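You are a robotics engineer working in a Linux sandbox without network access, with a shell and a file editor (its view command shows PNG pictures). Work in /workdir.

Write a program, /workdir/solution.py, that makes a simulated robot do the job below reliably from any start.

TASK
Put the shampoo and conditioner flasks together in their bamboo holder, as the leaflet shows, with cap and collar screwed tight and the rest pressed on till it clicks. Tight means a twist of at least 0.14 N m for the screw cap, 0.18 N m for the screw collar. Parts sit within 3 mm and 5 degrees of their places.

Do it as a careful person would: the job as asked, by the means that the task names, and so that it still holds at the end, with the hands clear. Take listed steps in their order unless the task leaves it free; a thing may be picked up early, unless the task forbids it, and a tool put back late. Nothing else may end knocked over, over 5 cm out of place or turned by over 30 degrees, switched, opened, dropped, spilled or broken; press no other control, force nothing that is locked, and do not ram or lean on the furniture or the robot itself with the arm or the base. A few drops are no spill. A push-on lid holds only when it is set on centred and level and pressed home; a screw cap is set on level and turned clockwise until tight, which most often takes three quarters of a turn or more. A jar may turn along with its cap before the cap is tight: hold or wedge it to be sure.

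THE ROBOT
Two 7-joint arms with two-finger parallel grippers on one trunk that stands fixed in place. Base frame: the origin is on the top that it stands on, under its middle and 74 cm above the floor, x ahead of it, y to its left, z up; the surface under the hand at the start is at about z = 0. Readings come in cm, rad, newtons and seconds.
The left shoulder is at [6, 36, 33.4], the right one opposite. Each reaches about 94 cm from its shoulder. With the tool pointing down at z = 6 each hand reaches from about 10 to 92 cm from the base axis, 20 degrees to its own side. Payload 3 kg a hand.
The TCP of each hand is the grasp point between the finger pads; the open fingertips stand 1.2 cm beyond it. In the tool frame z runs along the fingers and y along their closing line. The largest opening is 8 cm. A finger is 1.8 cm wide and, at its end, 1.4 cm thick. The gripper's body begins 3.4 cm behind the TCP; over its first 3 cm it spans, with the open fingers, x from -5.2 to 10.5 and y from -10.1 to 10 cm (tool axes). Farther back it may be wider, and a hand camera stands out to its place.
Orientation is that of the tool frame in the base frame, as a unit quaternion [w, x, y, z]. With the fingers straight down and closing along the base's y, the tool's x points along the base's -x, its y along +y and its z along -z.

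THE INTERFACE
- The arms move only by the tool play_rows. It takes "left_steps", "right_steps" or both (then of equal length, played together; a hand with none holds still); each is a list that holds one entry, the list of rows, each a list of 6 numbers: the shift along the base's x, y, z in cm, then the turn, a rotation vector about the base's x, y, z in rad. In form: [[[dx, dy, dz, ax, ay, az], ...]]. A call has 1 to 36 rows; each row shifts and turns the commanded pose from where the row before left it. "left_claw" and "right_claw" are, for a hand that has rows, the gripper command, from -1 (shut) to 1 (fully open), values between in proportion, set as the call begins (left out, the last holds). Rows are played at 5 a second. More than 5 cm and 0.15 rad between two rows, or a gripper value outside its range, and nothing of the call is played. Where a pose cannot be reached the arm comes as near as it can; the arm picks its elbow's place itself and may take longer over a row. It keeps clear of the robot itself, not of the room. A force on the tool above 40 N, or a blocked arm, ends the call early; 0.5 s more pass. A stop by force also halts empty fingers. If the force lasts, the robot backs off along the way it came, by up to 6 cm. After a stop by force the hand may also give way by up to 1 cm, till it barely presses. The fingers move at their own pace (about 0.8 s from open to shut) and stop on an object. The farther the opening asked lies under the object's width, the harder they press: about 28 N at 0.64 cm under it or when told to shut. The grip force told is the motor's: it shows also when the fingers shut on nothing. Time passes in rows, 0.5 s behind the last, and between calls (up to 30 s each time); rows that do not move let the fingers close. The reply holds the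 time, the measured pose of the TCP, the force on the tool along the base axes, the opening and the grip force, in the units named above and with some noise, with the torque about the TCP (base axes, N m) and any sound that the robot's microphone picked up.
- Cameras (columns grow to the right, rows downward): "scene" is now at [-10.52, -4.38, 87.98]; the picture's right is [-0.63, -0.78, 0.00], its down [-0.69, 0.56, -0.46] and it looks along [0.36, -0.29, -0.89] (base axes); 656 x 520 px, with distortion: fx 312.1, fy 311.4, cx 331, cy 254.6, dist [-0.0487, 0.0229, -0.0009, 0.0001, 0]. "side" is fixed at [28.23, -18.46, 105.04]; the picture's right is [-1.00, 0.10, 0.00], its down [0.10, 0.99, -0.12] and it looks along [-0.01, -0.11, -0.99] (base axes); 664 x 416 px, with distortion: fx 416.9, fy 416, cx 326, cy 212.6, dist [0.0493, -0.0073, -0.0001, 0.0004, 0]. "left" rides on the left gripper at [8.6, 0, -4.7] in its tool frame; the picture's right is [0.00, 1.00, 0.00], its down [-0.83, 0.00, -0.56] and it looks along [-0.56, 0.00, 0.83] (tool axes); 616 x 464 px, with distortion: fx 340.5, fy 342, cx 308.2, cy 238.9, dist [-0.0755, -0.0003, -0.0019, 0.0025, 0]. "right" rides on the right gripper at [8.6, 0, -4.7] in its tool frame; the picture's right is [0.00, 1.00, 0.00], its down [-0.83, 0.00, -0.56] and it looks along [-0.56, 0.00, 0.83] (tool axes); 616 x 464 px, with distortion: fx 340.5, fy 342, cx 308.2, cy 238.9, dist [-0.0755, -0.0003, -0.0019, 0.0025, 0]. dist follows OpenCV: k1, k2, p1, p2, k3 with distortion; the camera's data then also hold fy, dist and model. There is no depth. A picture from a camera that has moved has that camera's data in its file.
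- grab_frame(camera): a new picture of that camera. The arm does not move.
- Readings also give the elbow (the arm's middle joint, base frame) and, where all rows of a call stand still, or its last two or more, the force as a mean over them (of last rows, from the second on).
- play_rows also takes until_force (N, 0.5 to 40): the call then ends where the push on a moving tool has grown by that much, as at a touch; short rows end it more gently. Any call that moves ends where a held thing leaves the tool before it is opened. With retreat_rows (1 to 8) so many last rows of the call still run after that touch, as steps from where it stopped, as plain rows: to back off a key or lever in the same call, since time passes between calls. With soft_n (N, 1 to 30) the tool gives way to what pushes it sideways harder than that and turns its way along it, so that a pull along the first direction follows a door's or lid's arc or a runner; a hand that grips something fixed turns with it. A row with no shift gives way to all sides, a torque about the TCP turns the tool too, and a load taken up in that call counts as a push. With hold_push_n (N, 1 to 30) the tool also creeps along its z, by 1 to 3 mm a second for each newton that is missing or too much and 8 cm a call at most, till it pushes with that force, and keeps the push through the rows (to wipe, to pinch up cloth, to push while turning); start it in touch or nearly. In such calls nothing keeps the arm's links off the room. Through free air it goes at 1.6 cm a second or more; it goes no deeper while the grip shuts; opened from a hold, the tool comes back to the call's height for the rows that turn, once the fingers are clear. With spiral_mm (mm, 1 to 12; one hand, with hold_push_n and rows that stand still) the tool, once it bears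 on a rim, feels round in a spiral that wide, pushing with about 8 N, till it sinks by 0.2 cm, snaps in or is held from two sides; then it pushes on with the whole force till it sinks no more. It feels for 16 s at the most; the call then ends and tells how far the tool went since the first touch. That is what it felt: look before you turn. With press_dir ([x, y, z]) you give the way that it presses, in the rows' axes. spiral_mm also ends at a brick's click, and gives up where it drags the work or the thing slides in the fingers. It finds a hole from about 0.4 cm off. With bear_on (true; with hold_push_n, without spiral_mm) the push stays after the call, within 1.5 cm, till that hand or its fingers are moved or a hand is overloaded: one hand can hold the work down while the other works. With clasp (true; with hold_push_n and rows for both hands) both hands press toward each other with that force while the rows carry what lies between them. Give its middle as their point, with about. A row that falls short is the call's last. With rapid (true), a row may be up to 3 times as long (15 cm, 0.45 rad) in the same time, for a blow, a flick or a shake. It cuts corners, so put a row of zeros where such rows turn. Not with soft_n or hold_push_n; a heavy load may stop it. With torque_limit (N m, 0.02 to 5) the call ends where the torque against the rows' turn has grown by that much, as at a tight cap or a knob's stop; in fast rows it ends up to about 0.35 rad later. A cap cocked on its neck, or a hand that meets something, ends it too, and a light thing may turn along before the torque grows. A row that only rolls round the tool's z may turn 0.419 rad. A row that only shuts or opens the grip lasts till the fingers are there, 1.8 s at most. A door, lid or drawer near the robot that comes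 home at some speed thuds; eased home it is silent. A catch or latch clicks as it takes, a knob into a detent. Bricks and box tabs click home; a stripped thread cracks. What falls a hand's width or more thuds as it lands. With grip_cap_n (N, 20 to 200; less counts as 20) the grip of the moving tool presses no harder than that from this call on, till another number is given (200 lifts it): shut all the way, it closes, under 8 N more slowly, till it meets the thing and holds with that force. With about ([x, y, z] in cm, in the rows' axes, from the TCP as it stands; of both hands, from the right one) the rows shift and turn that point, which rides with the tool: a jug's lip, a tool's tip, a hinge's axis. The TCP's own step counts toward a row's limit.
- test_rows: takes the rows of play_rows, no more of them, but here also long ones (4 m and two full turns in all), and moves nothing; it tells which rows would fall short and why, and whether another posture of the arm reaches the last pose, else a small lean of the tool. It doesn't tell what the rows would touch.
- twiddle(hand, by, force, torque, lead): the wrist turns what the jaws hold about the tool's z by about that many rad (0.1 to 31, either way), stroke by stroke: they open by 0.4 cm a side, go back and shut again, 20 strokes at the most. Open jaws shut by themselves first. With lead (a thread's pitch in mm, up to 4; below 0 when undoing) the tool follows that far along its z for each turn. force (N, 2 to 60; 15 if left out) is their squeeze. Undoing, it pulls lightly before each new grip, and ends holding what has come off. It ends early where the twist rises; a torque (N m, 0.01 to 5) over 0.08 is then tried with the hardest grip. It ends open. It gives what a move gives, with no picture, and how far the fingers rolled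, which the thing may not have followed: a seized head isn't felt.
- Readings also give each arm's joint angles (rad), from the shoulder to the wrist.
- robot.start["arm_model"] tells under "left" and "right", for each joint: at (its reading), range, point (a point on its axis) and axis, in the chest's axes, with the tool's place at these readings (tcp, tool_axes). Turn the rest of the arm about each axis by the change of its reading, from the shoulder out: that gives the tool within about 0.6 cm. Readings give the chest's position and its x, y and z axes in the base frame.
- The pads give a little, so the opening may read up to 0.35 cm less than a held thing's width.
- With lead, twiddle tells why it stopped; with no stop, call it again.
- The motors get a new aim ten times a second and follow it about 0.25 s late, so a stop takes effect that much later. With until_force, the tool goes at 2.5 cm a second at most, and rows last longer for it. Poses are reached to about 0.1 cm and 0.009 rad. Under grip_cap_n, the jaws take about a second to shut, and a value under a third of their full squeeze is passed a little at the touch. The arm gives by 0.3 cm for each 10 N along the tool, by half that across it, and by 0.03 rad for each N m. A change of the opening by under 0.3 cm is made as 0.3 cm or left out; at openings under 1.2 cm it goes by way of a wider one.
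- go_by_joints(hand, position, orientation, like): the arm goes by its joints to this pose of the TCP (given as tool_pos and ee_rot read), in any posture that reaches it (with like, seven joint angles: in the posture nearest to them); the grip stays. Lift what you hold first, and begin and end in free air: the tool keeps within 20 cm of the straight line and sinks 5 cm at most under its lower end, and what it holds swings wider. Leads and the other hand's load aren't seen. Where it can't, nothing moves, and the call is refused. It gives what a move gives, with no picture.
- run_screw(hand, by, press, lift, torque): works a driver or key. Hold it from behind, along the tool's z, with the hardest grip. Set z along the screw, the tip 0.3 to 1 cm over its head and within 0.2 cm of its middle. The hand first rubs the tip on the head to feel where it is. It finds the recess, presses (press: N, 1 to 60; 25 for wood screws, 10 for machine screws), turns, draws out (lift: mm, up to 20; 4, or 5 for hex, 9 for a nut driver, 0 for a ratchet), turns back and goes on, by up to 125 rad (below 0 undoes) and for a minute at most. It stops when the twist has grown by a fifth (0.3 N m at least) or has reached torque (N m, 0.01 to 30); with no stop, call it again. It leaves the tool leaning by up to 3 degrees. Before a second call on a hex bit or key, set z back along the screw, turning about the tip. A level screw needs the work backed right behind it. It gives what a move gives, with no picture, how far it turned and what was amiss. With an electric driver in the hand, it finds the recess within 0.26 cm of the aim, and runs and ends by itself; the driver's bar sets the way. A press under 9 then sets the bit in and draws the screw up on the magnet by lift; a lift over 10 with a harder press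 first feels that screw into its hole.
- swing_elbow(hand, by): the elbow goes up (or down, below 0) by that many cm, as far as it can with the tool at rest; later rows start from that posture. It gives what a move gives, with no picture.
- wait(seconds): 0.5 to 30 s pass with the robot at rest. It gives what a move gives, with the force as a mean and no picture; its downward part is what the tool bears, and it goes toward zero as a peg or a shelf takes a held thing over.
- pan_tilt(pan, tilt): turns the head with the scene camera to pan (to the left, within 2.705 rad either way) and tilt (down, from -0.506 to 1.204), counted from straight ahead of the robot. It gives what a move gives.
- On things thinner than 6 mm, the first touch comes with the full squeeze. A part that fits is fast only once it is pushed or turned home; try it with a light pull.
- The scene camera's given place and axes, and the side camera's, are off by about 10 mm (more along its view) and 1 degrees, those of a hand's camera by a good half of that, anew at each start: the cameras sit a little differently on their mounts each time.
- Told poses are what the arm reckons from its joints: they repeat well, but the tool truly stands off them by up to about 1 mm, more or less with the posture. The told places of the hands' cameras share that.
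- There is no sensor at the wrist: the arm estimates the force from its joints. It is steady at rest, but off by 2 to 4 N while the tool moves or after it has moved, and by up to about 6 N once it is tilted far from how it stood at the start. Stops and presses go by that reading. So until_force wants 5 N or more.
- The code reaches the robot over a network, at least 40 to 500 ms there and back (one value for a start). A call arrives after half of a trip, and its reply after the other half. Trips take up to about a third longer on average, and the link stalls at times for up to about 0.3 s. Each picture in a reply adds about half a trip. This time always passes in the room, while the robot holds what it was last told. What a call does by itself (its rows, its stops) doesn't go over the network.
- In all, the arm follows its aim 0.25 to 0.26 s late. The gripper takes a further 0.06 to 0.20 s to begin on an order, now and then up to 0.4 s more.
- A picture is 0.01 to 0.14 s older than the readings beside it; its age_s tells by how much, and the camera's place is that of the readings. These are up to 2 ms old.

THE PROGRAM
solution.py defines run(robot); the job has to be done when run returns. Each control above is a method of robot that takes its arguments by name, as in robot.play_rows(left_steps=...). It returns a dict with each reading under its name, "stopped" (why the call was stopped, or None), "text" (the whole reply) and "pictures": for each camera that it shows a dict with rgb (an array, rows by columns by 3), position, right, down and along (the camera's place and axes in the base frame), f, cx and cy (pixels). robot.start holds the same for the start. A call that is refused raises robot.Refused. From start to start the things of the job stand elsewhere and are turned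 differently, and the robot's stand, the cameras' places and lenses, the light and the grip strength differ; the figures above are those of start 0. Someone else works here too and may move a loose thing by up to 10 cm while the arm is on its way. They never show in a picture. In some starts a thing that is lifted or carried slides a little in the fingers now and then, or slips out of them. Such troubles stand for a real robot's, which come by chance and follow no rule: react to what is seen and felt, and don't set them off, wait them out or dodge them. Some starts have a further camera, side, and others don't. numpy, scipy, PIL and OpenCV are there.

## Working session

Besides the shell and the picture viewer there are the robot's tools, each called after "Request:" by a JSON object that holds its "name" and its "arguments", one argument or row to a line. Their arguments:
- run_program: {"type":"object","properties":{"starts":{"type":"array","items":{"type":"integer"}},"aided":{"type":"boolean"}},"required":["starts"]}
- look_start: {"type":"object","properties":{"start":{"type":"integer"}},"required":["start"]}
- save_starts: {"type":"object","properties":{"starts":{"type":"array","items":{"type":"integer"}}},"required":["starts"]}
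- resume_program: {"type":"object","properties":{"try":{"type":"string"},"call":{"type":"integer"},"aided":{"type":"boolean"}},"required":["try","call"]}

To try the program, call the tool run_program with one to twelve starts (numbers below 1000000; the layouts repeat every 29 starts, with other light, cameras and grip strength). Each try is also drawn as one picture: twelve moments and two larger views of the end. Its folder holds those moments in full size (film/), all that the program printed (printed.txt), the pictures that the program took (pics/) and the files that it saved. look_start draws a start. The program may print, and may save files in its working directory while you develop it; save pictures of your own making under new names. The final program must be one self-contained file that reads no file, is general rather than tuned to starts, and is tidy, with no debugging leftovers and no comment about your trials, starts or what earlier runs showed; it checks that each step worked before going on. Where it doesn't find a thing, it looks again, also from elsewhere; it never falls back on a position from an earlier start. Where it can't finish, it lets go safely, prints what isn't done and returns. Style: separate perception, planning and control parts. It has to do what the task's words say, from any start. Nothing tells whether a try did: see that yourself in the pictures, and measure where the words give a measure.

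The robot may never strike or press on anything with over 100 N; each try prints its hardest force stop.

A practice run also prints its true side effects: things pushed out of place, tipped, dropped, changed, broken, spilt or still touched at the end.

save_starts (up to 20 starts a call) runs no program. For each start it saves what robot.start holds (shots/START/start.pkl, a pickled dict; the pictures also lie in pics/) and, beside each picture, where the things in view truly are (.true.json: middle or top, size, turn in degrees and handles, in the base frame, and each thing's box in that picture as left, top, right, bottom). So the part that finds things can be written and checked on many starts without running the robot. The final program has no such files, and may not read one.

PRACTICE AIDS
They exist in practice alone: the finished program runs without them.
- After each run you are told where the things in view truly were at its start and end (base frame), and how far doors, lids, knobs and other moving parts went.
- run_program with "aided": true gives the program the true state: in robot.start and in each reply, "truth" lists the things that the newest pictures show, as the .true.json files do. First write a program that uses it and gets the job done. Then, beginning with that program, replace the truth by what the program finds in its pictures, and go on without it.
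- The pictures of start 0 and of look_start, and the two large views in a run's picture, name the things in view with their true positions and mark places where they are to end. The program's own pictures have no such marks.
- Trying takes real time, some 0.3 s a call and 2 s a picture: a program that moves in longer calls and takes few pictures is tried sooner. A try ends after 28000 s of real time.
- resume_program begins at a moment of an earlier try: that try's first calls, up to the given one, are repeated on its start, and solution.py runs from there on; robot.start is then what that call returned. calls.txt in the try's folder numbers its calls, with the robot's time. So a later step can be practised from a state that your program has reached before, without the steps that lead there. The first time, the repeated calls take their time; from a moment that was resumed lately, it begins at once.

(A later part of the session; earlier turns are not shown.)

View /tmp/a.png

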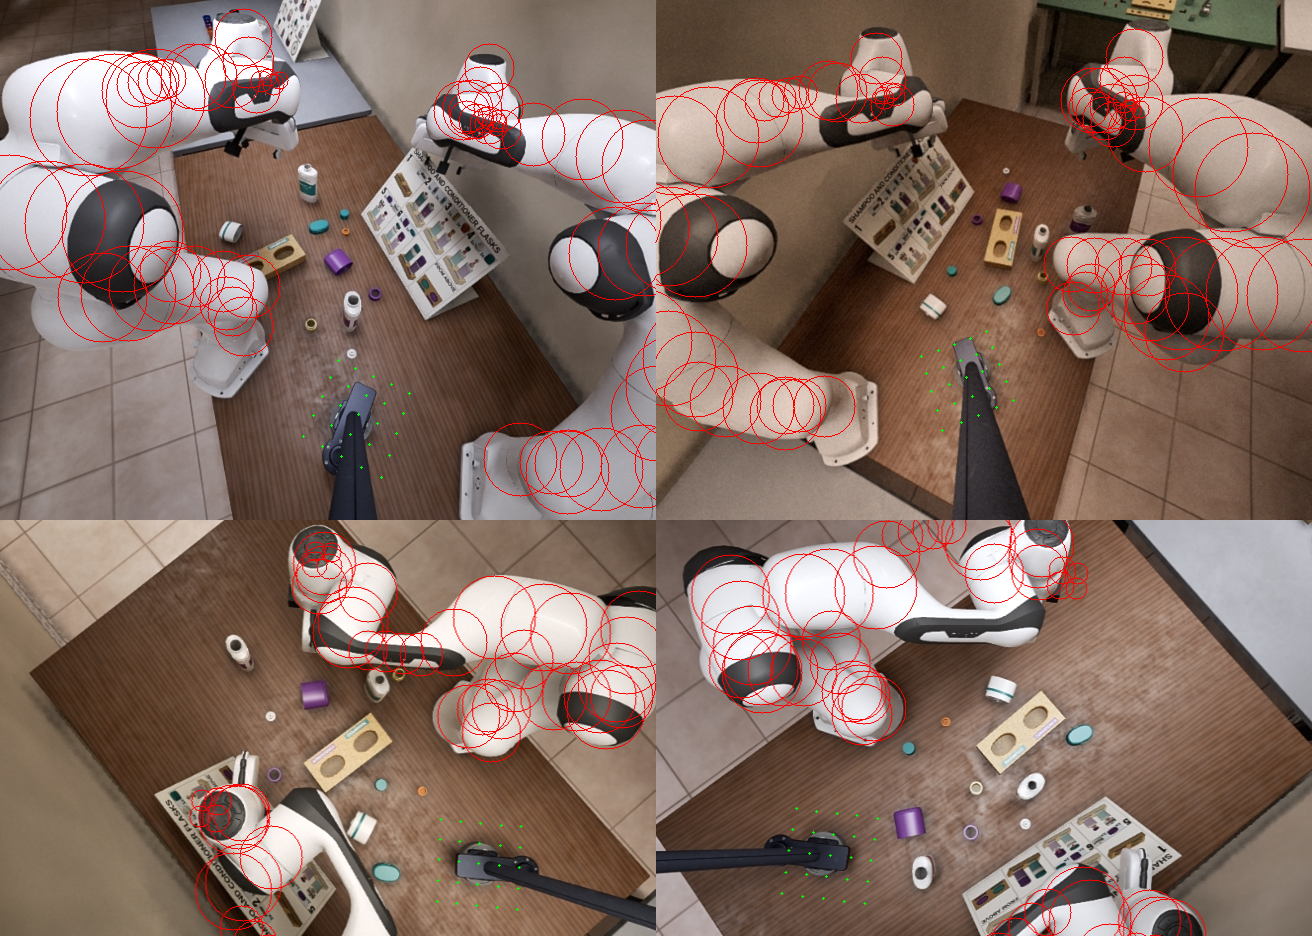

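View /workdir/runs/004_start0/film.png

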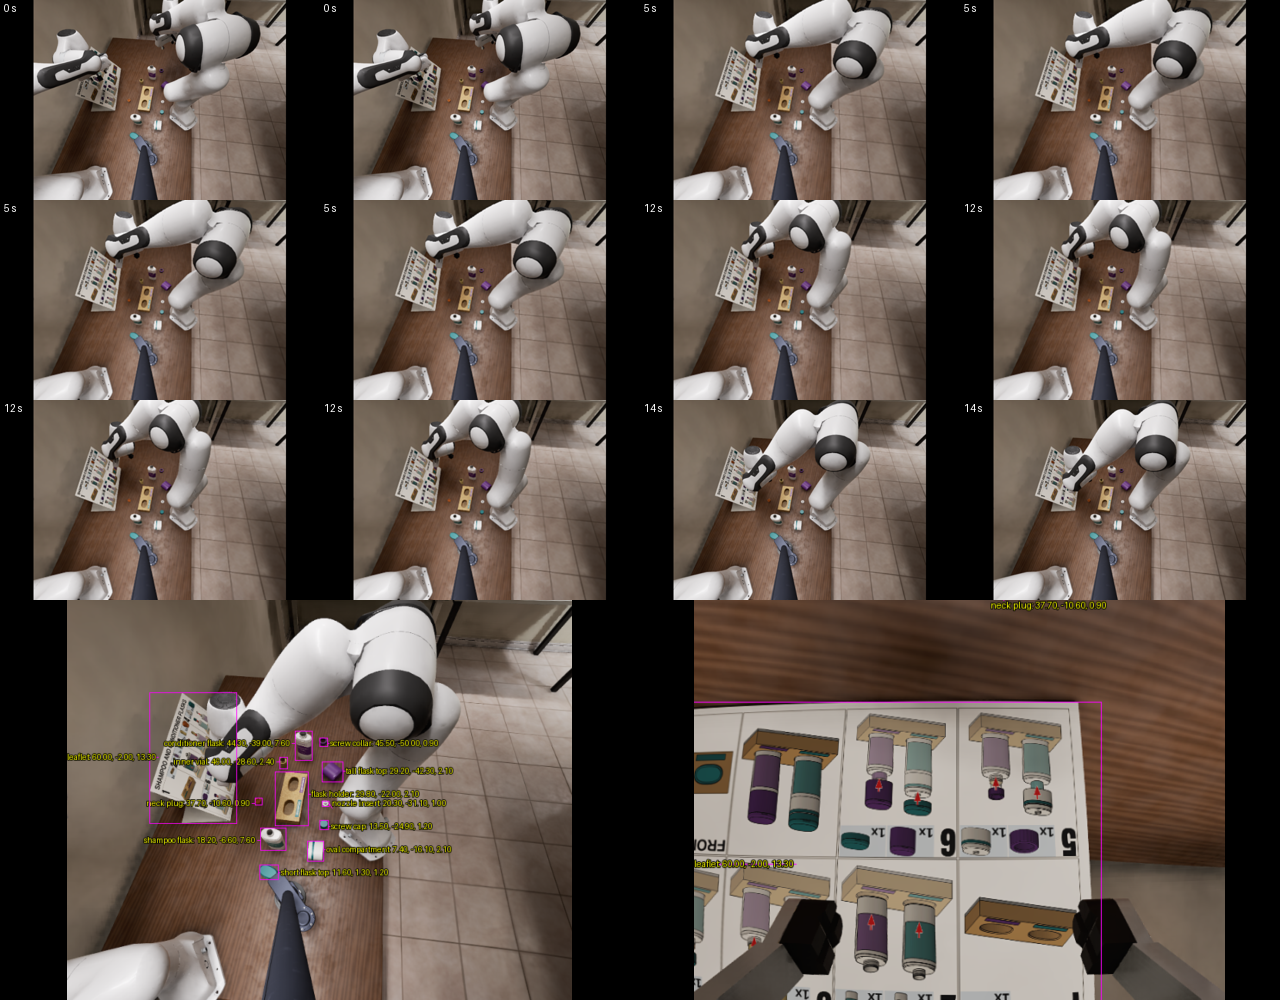

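```bash
cd /workdir && cat > dev/k_geom.py <<'E'
import math
import time

import cv2
import numpy as np
from scipy.optimize import least_squares
from scipy.spatial.transform import Rotation

PI = math.pi
UP = np.array([0.0, 0.0, 1.0])
HANDS = ("left", "right")


# --------------------------------------------------------------------------
# Geometry (cm, rad; a pose is a 4 x 4 matrix)
# --------------------------------------------------------------------------

def unit(v):
    v = np.asarray(v, float)
    return v / (np.linalg.norm(v, axis=-1, keepdims=True) + 1e-12)


def pose(position=(0, 0, 0), rotation=None):
    T = np.eye(4)
    T[:3, 3] = position
    if rotation is not None:
        T[:3, :3] = rotation
    return T


def turn(rotvec):
    return Rotation.from_rotvec(rotvec).as_matrix()


def rotvec_of(R):
    return Rotation.from_matrix(R).as_rotvec()


def yawed(angle):
    return turn([0, 0, angle])


def inverse(T):
    return pose(-T[:3, :3].T @ T[:3, 3], T[:3, :3].T)


def apply(T, points):
    return np.asarray(points, float) @ T[:3, :3].T + T[:3, 3]


def shifted(T, shift):
    return pose(T[:3, 3] + shift, T[:3, :3])


def backed(T, distance):
    """The tool pose T drawn back along its own z."""
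    return shifted(T, -distance * T[:3, 2])


def pose_gap(A, B):
    """Shift and turn (base axes) that take pose A to pose B."""
    return np.r_[B[:3, 3] - A[:3, 3], rotvec_of(B[:3, :3] @ A[:3, :3].T)]


def stepped(T, gap):
    return pose(T[:3, 3] + gap[:3], turn(gap[3:]) @ T[:3, :3])


def tilt_of(T):
    return math.acos(np.clip(T[2, 2], -1, 1))


def heading_of(T):
    return math.atan2(T[1, 0], T[0, 0])


def tool_down(heading):
    """Tool orientation with the fingers down and the camera looking along heading."""
    return yawed(heading) @ np.diag([-1.0, 1.0, -1.0])
E
cat > dev/k_arm.py <<'E'


# --------------------------------------------------------------------------
# Planning: arm kinematics. The left arm is the mirror image of the right one.
# --------------------------------------------------------------------------

LINKS = [(0, 33.4, 0), (0, 0, -PI / 2), (0, 31.6, PI / 2), (8.25, 0, PI / 2),
         (-8.25, 38.4, -PI / 2), (0, 0, PI / 2), (8.8, 0, PI / 2)]   # a, d, alpha
JOINT_SIGN = np.array([1, 1, 1, -1, 1, -1, 1.0])
JOINT_ZERO = np.array([0, 0, 0, 0, 0, PI, PI / 4])
JOINT_LOW = np.array([-2.862, -1.728, -2.862, 0.105, -2.862, -0.576, -3.648])
JOINT_HIGH = np.array([2.862, 1.728, 2.862, 3.037, 2.862, 3.124, 2.077])
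ARM_BASE = pose([6, -36, 0])
WRIST_TO_TCP = pose([0, 0, 20.71], yawed(3 * PI / 4))
MIRROR = np.diag([1.0, -1, 1, 1])


def link_step(index, angle):
    a, d, alpha = LINKS[index]
    ca, sa, c, s = math.cos(alpha), math.sin(alpha), np.cos(angle), np.sin(angle)
    T = np.zeros(np.shape(angle) + (4, 4))
    T[..., 0, 0], T[..., 0, 1], T[..., 0, 3] = c, -s, a
    T[..., 1, 0], T[..., 1, 1], T[..., 1, 2], T[..., 1, 3] = s * ca, c * ca, -sa, -sa * d
    T[..., 2, 0], T[..., 2, 1], T[..., 2, 2], T[..., 2, 3] = s * sa, c * sa, ca, ca * d
    T[..., 3, 3] = 1
    return T


def link_frames(hand, joints):
    """Frames (n, 9, 4, 4) of the base, the seven links and the tool for n postures."""
    angles = np.atleast_2d(joints) * JOINT_SIGN + JOINT_ZERO
    frames = [np.broadcast_to(ARM_BASE, (len(angles), 4, 4))]
    for i in range(7):
        frames.append(frames[-1] @ link_step(i, angles[:, i]))
    frames.append(frames[-1] @ WRIST_TO_TCP)
    frames = np.stack(frames, 1)
    if hand == "left":
        frames = MIRROR @ frames
        frames[:, 8] = frames[:, 8] @ MIRROR
    return frames


def tool_at(hand, joints):
    return link_frames(hand, joints)[0, 8]


def joint_room(joints):
    return np.minimum(joints - JOINT_LOW, JOINT_HIGH - joints).min(-1)


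def postures(hand, T, step=0.06):
    """Postures (n, 7) that put the tool at T, sampled along the arm's spare freedom."""
    if hand == "left":
        T = MIRROR @ T @ MIRROR
    q7 = np.tile(np.arange(-2.84, 2.85, step), 2)
    branch = np.repeat([1.0, -1.0], len(q7) // 2)
    F6 = inverse(ARM_BASE) @ T @ inverse(WRIST_TO_TCP) @ np.linalg.inv(link_step(6, q7))
    R6 = F6[:, :3, :3]
    v = np.einsum("nji,nj->ni", R6, [0, 0, LINKS[0][1]] - F6[:, :3, 3])
    upper, fore, offset = LINKS[2][1], LINKS[4][1], LINKS[3][0]
    l1, l2 = math.hypot(upper, offset), math.hypot(fore, offset)
    with np.errstate(invalid="ignore", divide="ignore"):
        inner = np.arccos((l1 ** 2 + l2 ** 2 - (v ** 2).sum(1)) / (2 * l1 * l2))
        q4 = inner - PI - math.atan2(offset, upper) - math.atan2(offset, fore)
        sx = offset - offset * np.cos(q4) - upper * np.sin(q4)
        sz = -fore + offset * np.sin(q4) - upper * np.cos(q4)
        q6 = np.arctan2(v[:, 0], v[:, 1]) + branch * np.arccos(sz / np.hypot(v[:, 0], v[:, 1]))
        q6 = (q6 + 1) % (2 * PI) - 1
        q5 = np.arctan2(v[:, 2] / sx, (v[:, 0] * np.cos(q6) - v[:, 1] * np.sin(q6)) / sx)
    ok = np.isfinite(q5)
    q4, q5, q6, q7 = q4[ok], q5[ok], q6[ok], q7[ok]
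    R3 = R6[ok] @ (link_step(3, q4) @ link_step(4, q5) @ link_step(5, q6))[:, :3, :3].transpose(0, 2, 1)
    found = []
    for s in (1, -1):
        found.append(np.c_[np.arctan2(s * R3[:, 1, 2], s * R3[:, 0, 2]), s * np.arccos(np.clip(R3[:, 2, 2], -1, 1)),
                           np.arctan2(s * R3[:, 2, 1], -s * R3[:, 2, 0]), q4, q5, q6, q7])
    joints = (np.vstack(found) - JOINT_ZERO) * JOINT_SIGN
    return joints[joint_room(joints) > 0]


def follow(hand, joints, target, spacing=2.0):
    """Postures along the tool's straight way to target, or None where the joints give out."""
    start = tool_at(hand, joints)
    gap = pose_gap(start, target)
    count = max(1, math.ceil(max(np.linalg.norm(gap[:3]) / spacing, np.linalg.norm(gap[3:]) / 0.12)))
    sign = JOINT_SIGN * (-1 if hand == "left" else 1)
    weight = np.r_[np.full(3, 0.03), np.ones(3)]
    way, q = [], np.array(joints, float)
    for k in range(1, count + 1):
        goal = stepped(start, gap * k / count)
        for _ in range(8):
            frames = link_frames(hand, q)[0]
            error = pose_gap(frames[8], goal) * weight
            if np.abs(error).max() < 2e-3:
                break
            axes = frames[1:8, :3, 2] * sign[:, None]
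            J = np.c_[np.cross(axes, frames[8, :3, 3] - frames[1:8, :3, 3]), axes].T * weight[:, None]
            room = np.minimum(q - JOINT_LOW, JOINT_HIGH - q)
            ease = np.clip(room / 0.25, 0.05, 1) ** 2
            q = q + ease * (J.T @ np.linalg.solve((J * ease) @ J.T + 1e-4 * np.eye(6), error))
        else:
            return None
        if joint_room(q) < 0.02:
            return None
        way.append(q)
    return np.array(way)
E
cat > /tmp/t.py <<'E'
import sys,pickle
exec(open('dev/k_geom.py').read()+open('dev/k_arm.py').read())
s=pickle.load(open('shots/0/start.pkl','rb'))
for h in HANDS:
    q=np.array(s['arm_model'][h]['at']); T=tool_at(h,q); print(np.round(T,3),s[h+'_tool_pos'])
    t=time.time(); Q=postures(h,T); print(len(Q),time.time()-t)
    print(np.abs(link_frames(h,Q)[:,8]-T).max(), Q[np.argmin(np.abs(Q-q).sum(1))],q)
    t=time.time(); w=follow(h,q,shifted(T,[0,0,-20])); print(w[-1],time.time()-t, tool_at(h,w[-1])[:3,3])
E
python3 /tmp/t.py
```

```text
[[-1.0000e+00  1.0000e-03 -1.0000e-03  4.8419e+01]
 [ 1.0000e-03  1.0000e+00  1.0000e-03 -2.7620e+00]
 [ 1.0000e-03  0.0000e+00 -1.0000e+00  2.9284e+01]
 [ 0.0000e+00  0.0000e+00  0.0000e+00  1.0000e+00]] [48.42, -2.75, 29.3]
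49 0.0009617805480957031
7.105427357601002e-14 [ 0.58102389  0.11979346  0.16407431  2.02314936 -0.02240973  1.00179624
  0.75460184] [ 0.67213  0.11851  0.07016  2.02319 -0.00908  1.00164  0.74526]
[ 0.68271025  0.45506588  0.0558938   2.12770678 -0.04491338  0.56134675
  0.76947092] 0.004510164260864258 [48.38608162 -2.73697646  9.28195293]
[[-1.0000e+00  1.0000e-03 -1.0000e-03  4.2421e+01]
 [ 1.0000e-03  1.0000e+00  1.0000e-03 -5.3190e+01]
 [ 1.0000e-03  1.0000e-03 -1.0000e+00  2.9624e+01]
 [ 0.0000e+00  0.0000e+00  0.0000e+00  1.0000e+00]] [42.42, -53.18, 29.61]
59 0.0005917549133300781
4.263256414560601e-14 [-0.45601334 -0.39791964  0.01452599  2.58274257  0.00734945  0.95799991
 -0.44539816] [-0.45937 -0.39794  0.0178   2.58274  0.0089   0.95801 -0.44663]
[-0.46236222  0.09726739  0.02027293  2.71705019 -0.0043216   0.32855918
 -0.43668006] 0.003995656967163086 [ 42.36561949 -53.15772789   9.6192938 ]
```

```bash
cd /workdir && cat > dev/explore2.py <<'E'

ARM_SPHERES = np.array([
    (0, 0, 0, 5, 9), (0, -7, 0, 5, 8), (1, 0, -8, 0, 6), (1, 0, -3, 0, 6), (1, 0, 0, -12, 6), (1, 0, 0, -17, 6),
    (2, 0, 0, 3, 6), (2, 0, 0, 8, 6), (2, 0, -12, 0, 6), (2, 0, -17, 0, 6),
    (3, 0, 0, -10, 6), (3, 0, 0, -6, 5), (3, 8, 6, 0, 5.5), (3, 8, 2, 0, 5.5),
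    (4, -8, 9.5, 0, 6), (4, 0, 0, 2, 5.5), (4, 0, 0, 6, 5.5), (4, -8, 6, 0, 5.5),
    (5, 0, 5.5, 0, 6), (5, 0, 7.5, 0, 6), (5, 0, 0, -22, 6), (5, 0, 5, -18, 5),
    (5, 0, 8, -14, 3.3), (5, 0, 9, -9, 3.3), (5, 0, 9.5, -5, 3.3),
    (6, 0, 0, 0, 5), (6, 8, -1, 0, 5), (6, 8, 3.5, 0, 5.2), (7, 0, 0, 7, 5), (7, 3, 3, 8, 3), (7, 5, 5, 8.5, 2.5)], float)
HS=[(x,y,z,2.6) for x in (-1,1) for y in (-7.6,-5,-2.5,0,2.5,5,7.6) for z in (-6,-9)]+[(0,y,z,1.3) for y in (-4.8,4.8) for z in (0,-2)]+[(8.6,0,-5.5,3),(5.5,0,-7,2.5)]
HS=np.array(HS)
def spheres(hand,Q):
    F=link_frames(hand,Q); idx=ARM_SPHERES[:,0].astype(int)
    A=np.einsum('nsij,sj->nsi',F[:,idx,:3,:],np.c_[ARM_SPHERES[:,1:4],np.ones(len(idx))])
    H=np.einsum('nij,sj->nsi',F[:,8,:3,:],np.c_[HS[:,:3],np.ones(len(HS))])
    return np.concatenate([A,H],1),np.r_[ARM_SPHERES[:,4],HS[:,3]]
def sdf(P,box):
    T,half=box; d=np.abs((P-T[:3,3])@T[:3,:3])-half
    return np.linalg.norm(np.maximum(d,0),axis=-1)+np.minimum(d.max(-1),0)
def clearance(hand,Q,boxes):
    P,r=spheres(hand,Q); P,r=P[:,8:],r[8:]
    c=(P[...,2]-r).min(1)
    for b in boxes: c=np.minimum(c,(sdf(P,b)-r).min(1))
    base=np.array([6,36 if hand=='left' else -36])
    c=np.minimum(c,(np.hypot(np.linalg.norm(P[:,17:,:2]-base,axis=-1),np.maximum(P[:,17:,2]-33,0))-r[17:]-11).min(1))
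    return c
NOM=np.array([0,-0.2,0,2.2,0,1.1,-0.785])
def best_posture(hand,T,boxes,need=1.0):
    Q=postures(hand,T)
    if not len(Q): return None
    Q=Q[(joint_room(Q)>0.08)]
    if not len(Q): return None
    Q=Q[clearance(hand,Q,boxes)>need]
    if not len(Q): return None
    return Q[np.argmin(((Q-NOM)**2*[.5,.2,1,.1,.5,.1,.1]).sum(1))]
CAM_P = np.array([8.6, 0, -4.7])
CAM_R = np.array([[0, 1, 0], [-0.8274, 0, -0.5617], [-0.5617, 0, 0.8274]]).T
def cam_tool(eye,target,down):
    z=unit(np.asarray(target,float)-eye); y=np.asarray(down,float); y=unit(y-z*(y@z))
    R=np.c_[np.cross(y,z),y,z]@CAM_R.T
    return pose(np.asarray(eye,float)-R@CAM_P,R)
class Rig:
    def __init__(s,robot): s.r=robot; s.last=robot.start; s.boxes=[]
    def q(s,h): return np.array(s.last[h+'_joint angles'],float)
    def T(s,h):
        q=s.last[h+'_ee_rot']; return pose(s.last[h+'_tool_pos'],Rotation.from_quat([q[1],q[2],q[3],q[0]]).as_matrix())
    def call(s,name,**k):
        r=getattr(s.r,name)(**k)
        if 'left_tool_pos' in r: s.last=r
        return r
    def line(s,h,T,step=4.,rstep=.13,still=0,**k):
        g=pose_gap(s.T(h),T); n=max(1,math.ceil(max(np.linalg.norm(g[:3])/step,np.linalg.norm(g[3:])/rstep)))
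        rows=[(g/n).tolist()]*n+[[0.]*6]*still
        for i in range(0,len(rows),36):
            r=s.call('play_rows',**{h+'_steps':[rows[i:i+36]]},**k)
            if r['stopped']: break
        return r
    def go(s,h,q):
        T=tool_at(h,q); x,y,z,w=Rotation.from_matrix(T[:3,:3]).as_quat()
        r=s.call('go_by_joints',hand=h,position=T[:3,3].tolist(),orientation=[float(v) for v in (w,x,y,z)],like=[float(v) for v in q])
        return r
    def free(s,h,a,b,need=0.8):
        n=max(2,int(np.abs(a-b).max()/0.03)); return clearance(h,np.linspace(a,b,n),s.boxes).min()>need
    def travel(s,h,q):
        a=s.q(h)
        if s.free(h,a,q): return s.go(h,q)
        def lifted(q):
            T=tool_at(h,q); out=[]
            for z in (30,38,45):
                w=follow(h,q,shifted(T,[0,0,max(1,z-T[2,3])]))
                if w is not None and clearance(h,w,s.boxes).min()>0.3: out.append(w[-1])
            return out
        for la in lifted(a):
            for lb in lifted(q):
                if s.free(h,la,lb):
                    s.line(h,tool_at(h,la)); s.go(h,lb); return s.line(h,tool_at(h,q))
        print('no path'); return None
def truth_boxes(things):
    out=[(pose([-3,0,10]),np.array([9,6,10.])),(pose([-8,0,50]),np.array([6,5,50.]))]
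    for t in things:
        size=np.array(t['size'])/2
        if t['tilt']>45: size=np.array([size.max(),size.max(),2.1])
        out.append((pose(t['centre'],yawed(math.radians(t['yaw']))),size))
    return out
E
cat dev/k_geom.py dev/k_arm.py dev/explore2.py > solution.py; cat >> solution.py <<'E'

def run(robot):
    g=Rig(robot); things=robot.start['truth']; things=things['things'] if isinstance(things,dict) else things
    TT={t['name']:t for t in things}; g.boxes=truth_boxes(things)
    g.line('left',pose([35,40,45],tool_down(0)))
    h='right'; n=0
    for name,t in TT.items():
        if name=='leaflet': continue
        c=np.array(t['centre']); big=max(t['size'])
        d={True:13,False:15}[big<5] if big<8 else 22
        got=0
        for elev,want in ((25,2),(50,1),(80,1)):
            k=0; used=[]
            for az in np.radians([0,180,90,-90,45,-45,135,-135,20,-20,160,-160,70,-70,110,-110])+math.radians(t['yaw']+90):
                if any(math.cos(az-u)>0.1 for u in used): continue
                e=math.radians(elev); fw=np.array([math.cos(az),math.sin(az),0]); look=fw*math.cos(e)-UP*math.sin(e)
                dd=d+(3 if elev==25 else 0)
                T=cam_tool(c-look*dd,c,UP*math.cos(e)+fw*math.sin(e))
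                q=best_posture(h,T,g.boxes)
                if q is None: continue
                try: r=g.travel(h,q)
                except robot.Refused as ex: print('refused',ex); continue
                if r is None: continue
                r=g.call('wait',seconds=0.5)
                g.call('grab_frame',camera=h); n+=1
                print('PIC',n,name,elev,round(math.degrees(az)),np.round(g.q(h)-q,2),np.round(pose_gap(g.T(h),T),2),r['t'])
                used.append(az); k+=1
                if k==want: break
    g.travel(h,best_posture(h,pose([40,-30,35],tool_down(0)),g.boxes))
    # mast
    for eye in ([22,-22,25],[30,-5,35]):
        T=cam_tool(np.array(eye,float),[-3,0,10],UP); q=best_posture(h,T,g.boxes)
        if q is None:
            T=cam_tool(np.array(eye,float),[-3,0,10],-UP); q=best_posture(h,T,g.boxes)
        if q is not None and g.travel(h,q): g.call('grab_frame',camera=h); n+=1; print('PIC',n,'mast')
    g.travel(h,best_posture(h,pose([40,-30,35],tool_down(0)),g.boxes))
    # the left hand, seen by the right one
    g.line('left',pose([40,22,52],tool_down(0)))
    T=cam_tool(np.array([38,-8,52.]),[38,22,57],UP); q=best_posture(h,T,g.boxes)
    if q is None: T=cam_tool(np.array([38,-8,52.]),[38,22,57],-UP); q=best_posture(h,T,g.boxes)
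    if q is not None and g.travel(h,q):
        for a in (0,-PI/2,-PI*0.99,0.01,PI/2):
            r=g.line('left',pose([40,22,52],tool_down(a)),still=2)
            g.call('grab_frame',camera=h); n+=1; print('PIC',n,'hand',g.T('left').round(3).tolist())
E
```

```text
(no output)
```

Request:
{"name": "run_program", "arguments": {
  "starts": [0],
  "aided": true
}}

```text
start 0: the program ran to its end; ended at 175 s after 94 calls; force stops 1, the hardest at 40 N; side effects: none; picture: runs/005_start0/film.png
truly, at the start (base frame, cm): flask holder middle [29.8, -22.0, 2.1], turned -45.0 degrees; shampoo flask middle [18.2, -6.6, 7.6], turned 43.0 degrees; conditioner flask middle [44.3, -39.0, 7.6], turned -147.0 degrees; inner vial middle [46.0, -28.6, 2.4], turned -95.0 degrees; neck plug middle [37.7, -10.6, 0.9], turned 162.0 degrees; screw cap middle [13.5, -24.9, 1.2], turned 24.0 degrees; oval compartment middle [7.4, -16.1, 2.1], turned 137.0 degrees; short flask top middle [11.6, 1.3, 1.2], turned -152.0 degrees; nozzle insert middle [20.3, -31.1, 1.0], turned -135.0 degrees; screw collar middle [45.5, -50.0, 0.9], turned 138.0 degrees; tall flask top middle [29.2, -42.3, 2.1], turned -81.0 degrees; leaflet middle [60.0, -2.0, 13.3], turned -36.0 degrees
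truly, at the end (base frame, cm): flask holder middle [29.8, -22.0, 2.1], turned -45.0 degrees; shampoo flask middle [18.2, -6.6, 7.6], turned 43.0 degrees; conditioner flask middle [44.3, -39.0, 7.6], turned -147.0 degrees; inner vial middle [46.0, -28.6, 2.4], turned -95.0 degrees; neck plug middle [37.7, -10.6, 0.9], turned 162.0 degrees; screw cap middle [13.5, -24.9, 1.2], turned 24.0 degrees; oval compartment middle [7.4, -16.1, 2.1], turned 137.0 degrees; short flask top middle [11.6, 1.3, 1.2], turned -152.0 degrees; nozzle insert middle [20.3, -31.1, 1.0], turned -135.0 degrees; screw collar middle [45.5, -50.0, 0.9], turned 138.0 degrees; tall flask top middle [29.2, -42.3, 2.1], turned -81.0 degrees
.    0.  ] 56.1
PIC 11 conditioner flask 80 -57 [-0.02  0.    0.02 -0.   -0.    0.   -0.  ] [-0.02 -0.03  0.02  0.   -0.   -0.  ] 59.0
PIC 12 inner vial 25 -5 [-0.01  0.    0.01 -0.   -0.01 -0.    0.01] [ 0.01  0.02 -0.01 -0.   -0.   -0.  ] 66.7
no path
PIC 13 inner vial 25 -95 [ 0.03 -0.01 -0.03 -0.    0.01 -0.   -0.  ] [ 0.    0.03 -0.06  0.01  0.   -0.  ] 71.2
no path
no path
no path
no path
PIC 14 inner vial 50 -115 [ 0.01  0.   -0.01 -0.    0.    0.   -0.  ] [-0.05 -0.04  0.03  0.    0.   -0.  ] 74.7
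no path
no path
no path
no path
no path
no path
no path
no path
PIC 15 neck plug 25 387 [-0.01  0.    0.01 -0.    0.   -0.   -0.  ] [ 0.04 -0.03  0.    0.   -0.   -0.  ] 79.6
no path
no path
no path
no path
no path
no path
no path
no path
no path
no path
no path
no path
no path
no path
no path
no path
no path
no path
no path
PIC 16 nozzle insert 25 -180 [ 0.04  0.08 -0.07  0.01 -0.09 -0.06  0.07] [-0.01  0.01  0.03  0.    0.   -0.  ] 87.0
PIC 17 screw collar 25 408 [ 0.09 -0.   -0.08  0.    0.01  0.01 -0.01] [ 0.02 -0.02  0.    0.    0.   -0.  ] 94.9
PIC 18 screw collar 25 138 [-0.03  0.    0.03  0.   -0.01 -0.    0.01] [ 0.02  0.    0.01 -0.    0.    0.  ] 98.5
PIC 19 screw collar 50 138 [-0.05  0.    0.04  0.   -0.01 -0.    0.01] [ 0.01  0.   -0.02 -0.    0.    0.  ] 101.6
PIC 20 screw collar 80 228 [ 0.03  0.   -0.02  0.    0.   -0.    0.  ] [-0.03 -0.03 -0.01  0.01 -0.   -0.  ] 113.4
PIC 21 tall flask top 25 99 [-0.04  0.    0.04 -0.   -0.    0.    0.  ] [-0.02  0.02  0.01  0.   -0.   -0.  ] 120.2
PIC 22 tall flask top 25 -101 [-0.28  0.16  0.36  0.03  0.21 -0.13 -0.14] [ 0.02  0.04 -3.04  0.    0.   -0.  ] 128.6
no path
no path
no path
no path
no path
no path
no path
no path
no path
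no path
no path
no path
no path
PIC 23 tall flask top 80 9 [ 0.01 -0.   -0.01  0.   -0.   -0.    0.  ] [ 0.07 -0.04 -0.01 -0.   -0.   -0.  ] 139.3
PIC 24 mast
PIC 25 hand [[-1.0, -0.004, -0.002, 40.08], [-0.004, 1.0, -0.0, 21.94], [0.002, 0.0, -1.0, 52.0], [0.0, 0.0, 0.0, 1.0]]
PIC 26 hand [[0.003, 1.0, -0.001, 39.93], [1.0, -0.003, -0.001, 21.93], [-0.001, -0.001, -1.0, 51.99], [0.0, 0.0, 0.0, 1.0]]
PIC 27 hand [[0.999, 0.034, -0.002, 40.0], [0.034, -0.999, -0.008, 22.06], [-0.002, 0.008, -1.0, 52.01], [0.0, 0.0, 0.0, 1.0]]
PIC 28 hand [[-1.0, -0.004, 0.002, 39.95], [-0.004, 1.0, -0.002, 22.07], [-0.002, -0.002, -1.0, 52.01], [0.0, 0.0, 0.0, 1.0]]
PIC 29 hand [[0.001, -1.0, 0.003, 40.05], [-1.0, -0.001, -0.006, 21.96], [0.006, -0.003, -1.0, 52.03], [0.0, 0.0, 0.0, 1.0]]
```

```bash
cd /workdir; grep -v "no path" runs/005_start0/printed.txt | head -14 | cut -c1-150; python3 -c "
import cv2,numpy as np,glob
fs=sorted(glob.glob('runs/005_start0/pics/*_right.png'))[1:]
print(len(fs))
ims=[cv2.imread(f)[::-1,::-1] for f in fs]
cr=[cv2.resize(im[225-100:225+100,308-100:308+100],None,fx=1.8,fy=1.8,interpolation=cv2.INTER_CUBIC) for im in ims[11:23]]
cv2.imwrite('/tmp/a.png',np.vstack([np.hstack(cr[i:i+4]) for i in (0,4,8)]))
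cr=[im[60:400,130:490] for im in ims[:12]]
cv2.imwrite('/tmp/b.png',np.vstack([np.hstack(cr[i:i+4]) for i in (0,4,8)]))
cr=[im for im in ims[23:29]]
cv2.imwrite('/tmp/c.png',np.vstack([np.hstack(cr[i:i+3]) for i in (0,3)]))
"
```

```text
PIC 1 flask holder 25 180 [-0.08 -0.    0.08  0.   -0.01 -0.01  0.01] [-0.01 -0.   -0.05 -0.    0.    0.  ] 8.5
PIC 2 flask holder 50 225 [ 0.02  0.   -0.02 -0.   -0.01  0.    0.01] [ 0.01 -0.01  0.03  0.   -0.    0.  ] 11.5
PIC 3 flask holder 80 45 [-0. -0.  0. -0.  0.  0. -0.] [ 0.04  0.01 -0.02  0.   -0.   -0.  ] 18.0
PIC 4 shampoo flask 25 133 [-0.01 -0.    0.01 -0.    0.    0.    0.  ] [-0.03  0.03 -0.02  0.    0.    0.  ] 23.1
PIC 5 shampoo flask 25 268 [-0.03  0.01  0.03 -0.   -0.01  0.    0.01] [ 0.01  0.01 -0.    0.   -0.    0.  ] 26.6
PIC 6 shampoo flask 50 133 [-0.04 -0.02  0.03 -0.01  0.03  0.03 -0.03] [ 0.    0.01  0.02  0.   -0.01 -0.  ] 30.5
PIC 7 shampoo flask 80 133 [-0.05  0.    0.05  0.    0.02 -0.01 -0.02] [-0.   -0.   -0.03  0.   -0.   -0.  ] 34.8
PIC 8 conditioner flask 25 33 [-0.04  0.05  0.02  0.02  0.09 -0.03 -0.1 ] [ 0.    0.01  0.01 -0.   -0.   -0.  ] 39.7
PIC 9 conditioner flask 25 -147 [ 0.04  0.   -0.04 -0.    0.   -0.   -0.  ] [-0.03 -0.03 -0.01  0.01  0.   -0.  ] 47.8
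PIC 10 conditioner flask 50 -57 [-0.03 -0.    0.04 -0.    0.02  0.   -0.01] [-0.03 -0.01 -0.03  0.01 -0.    0.  ] 56.1
PIC 11 conditioner flask 80 -57 [-0.02  0.    0.02 -0.   -0.    0.   -0.  ] [-0.02 -0.03  0.02  0.   -0.   -0.  ] 59.0
PIC 12 inner vial 25 -5 [-0.01  0.    0.01 -0.   -0.01 -0.    0.01] [ 0.01  0.02 -0.01 -0.   -0.   -0.  ] 66.7
PIC 13 inner vial 25 -95 [ 0.03 -0.01 -0.03 -0.    0.01 -0.   -0.  ] [ 0.    0.03 -0.06  0.01  0.   -0.  ] 71.2
PIC 14 inner vial 50 -115 [ 0.01  0.   -0.01 -0.    0.    0.   -0.  ] [-0.05 -0.04  0.03  0.    0.   -0.  ] 74.7
29
```

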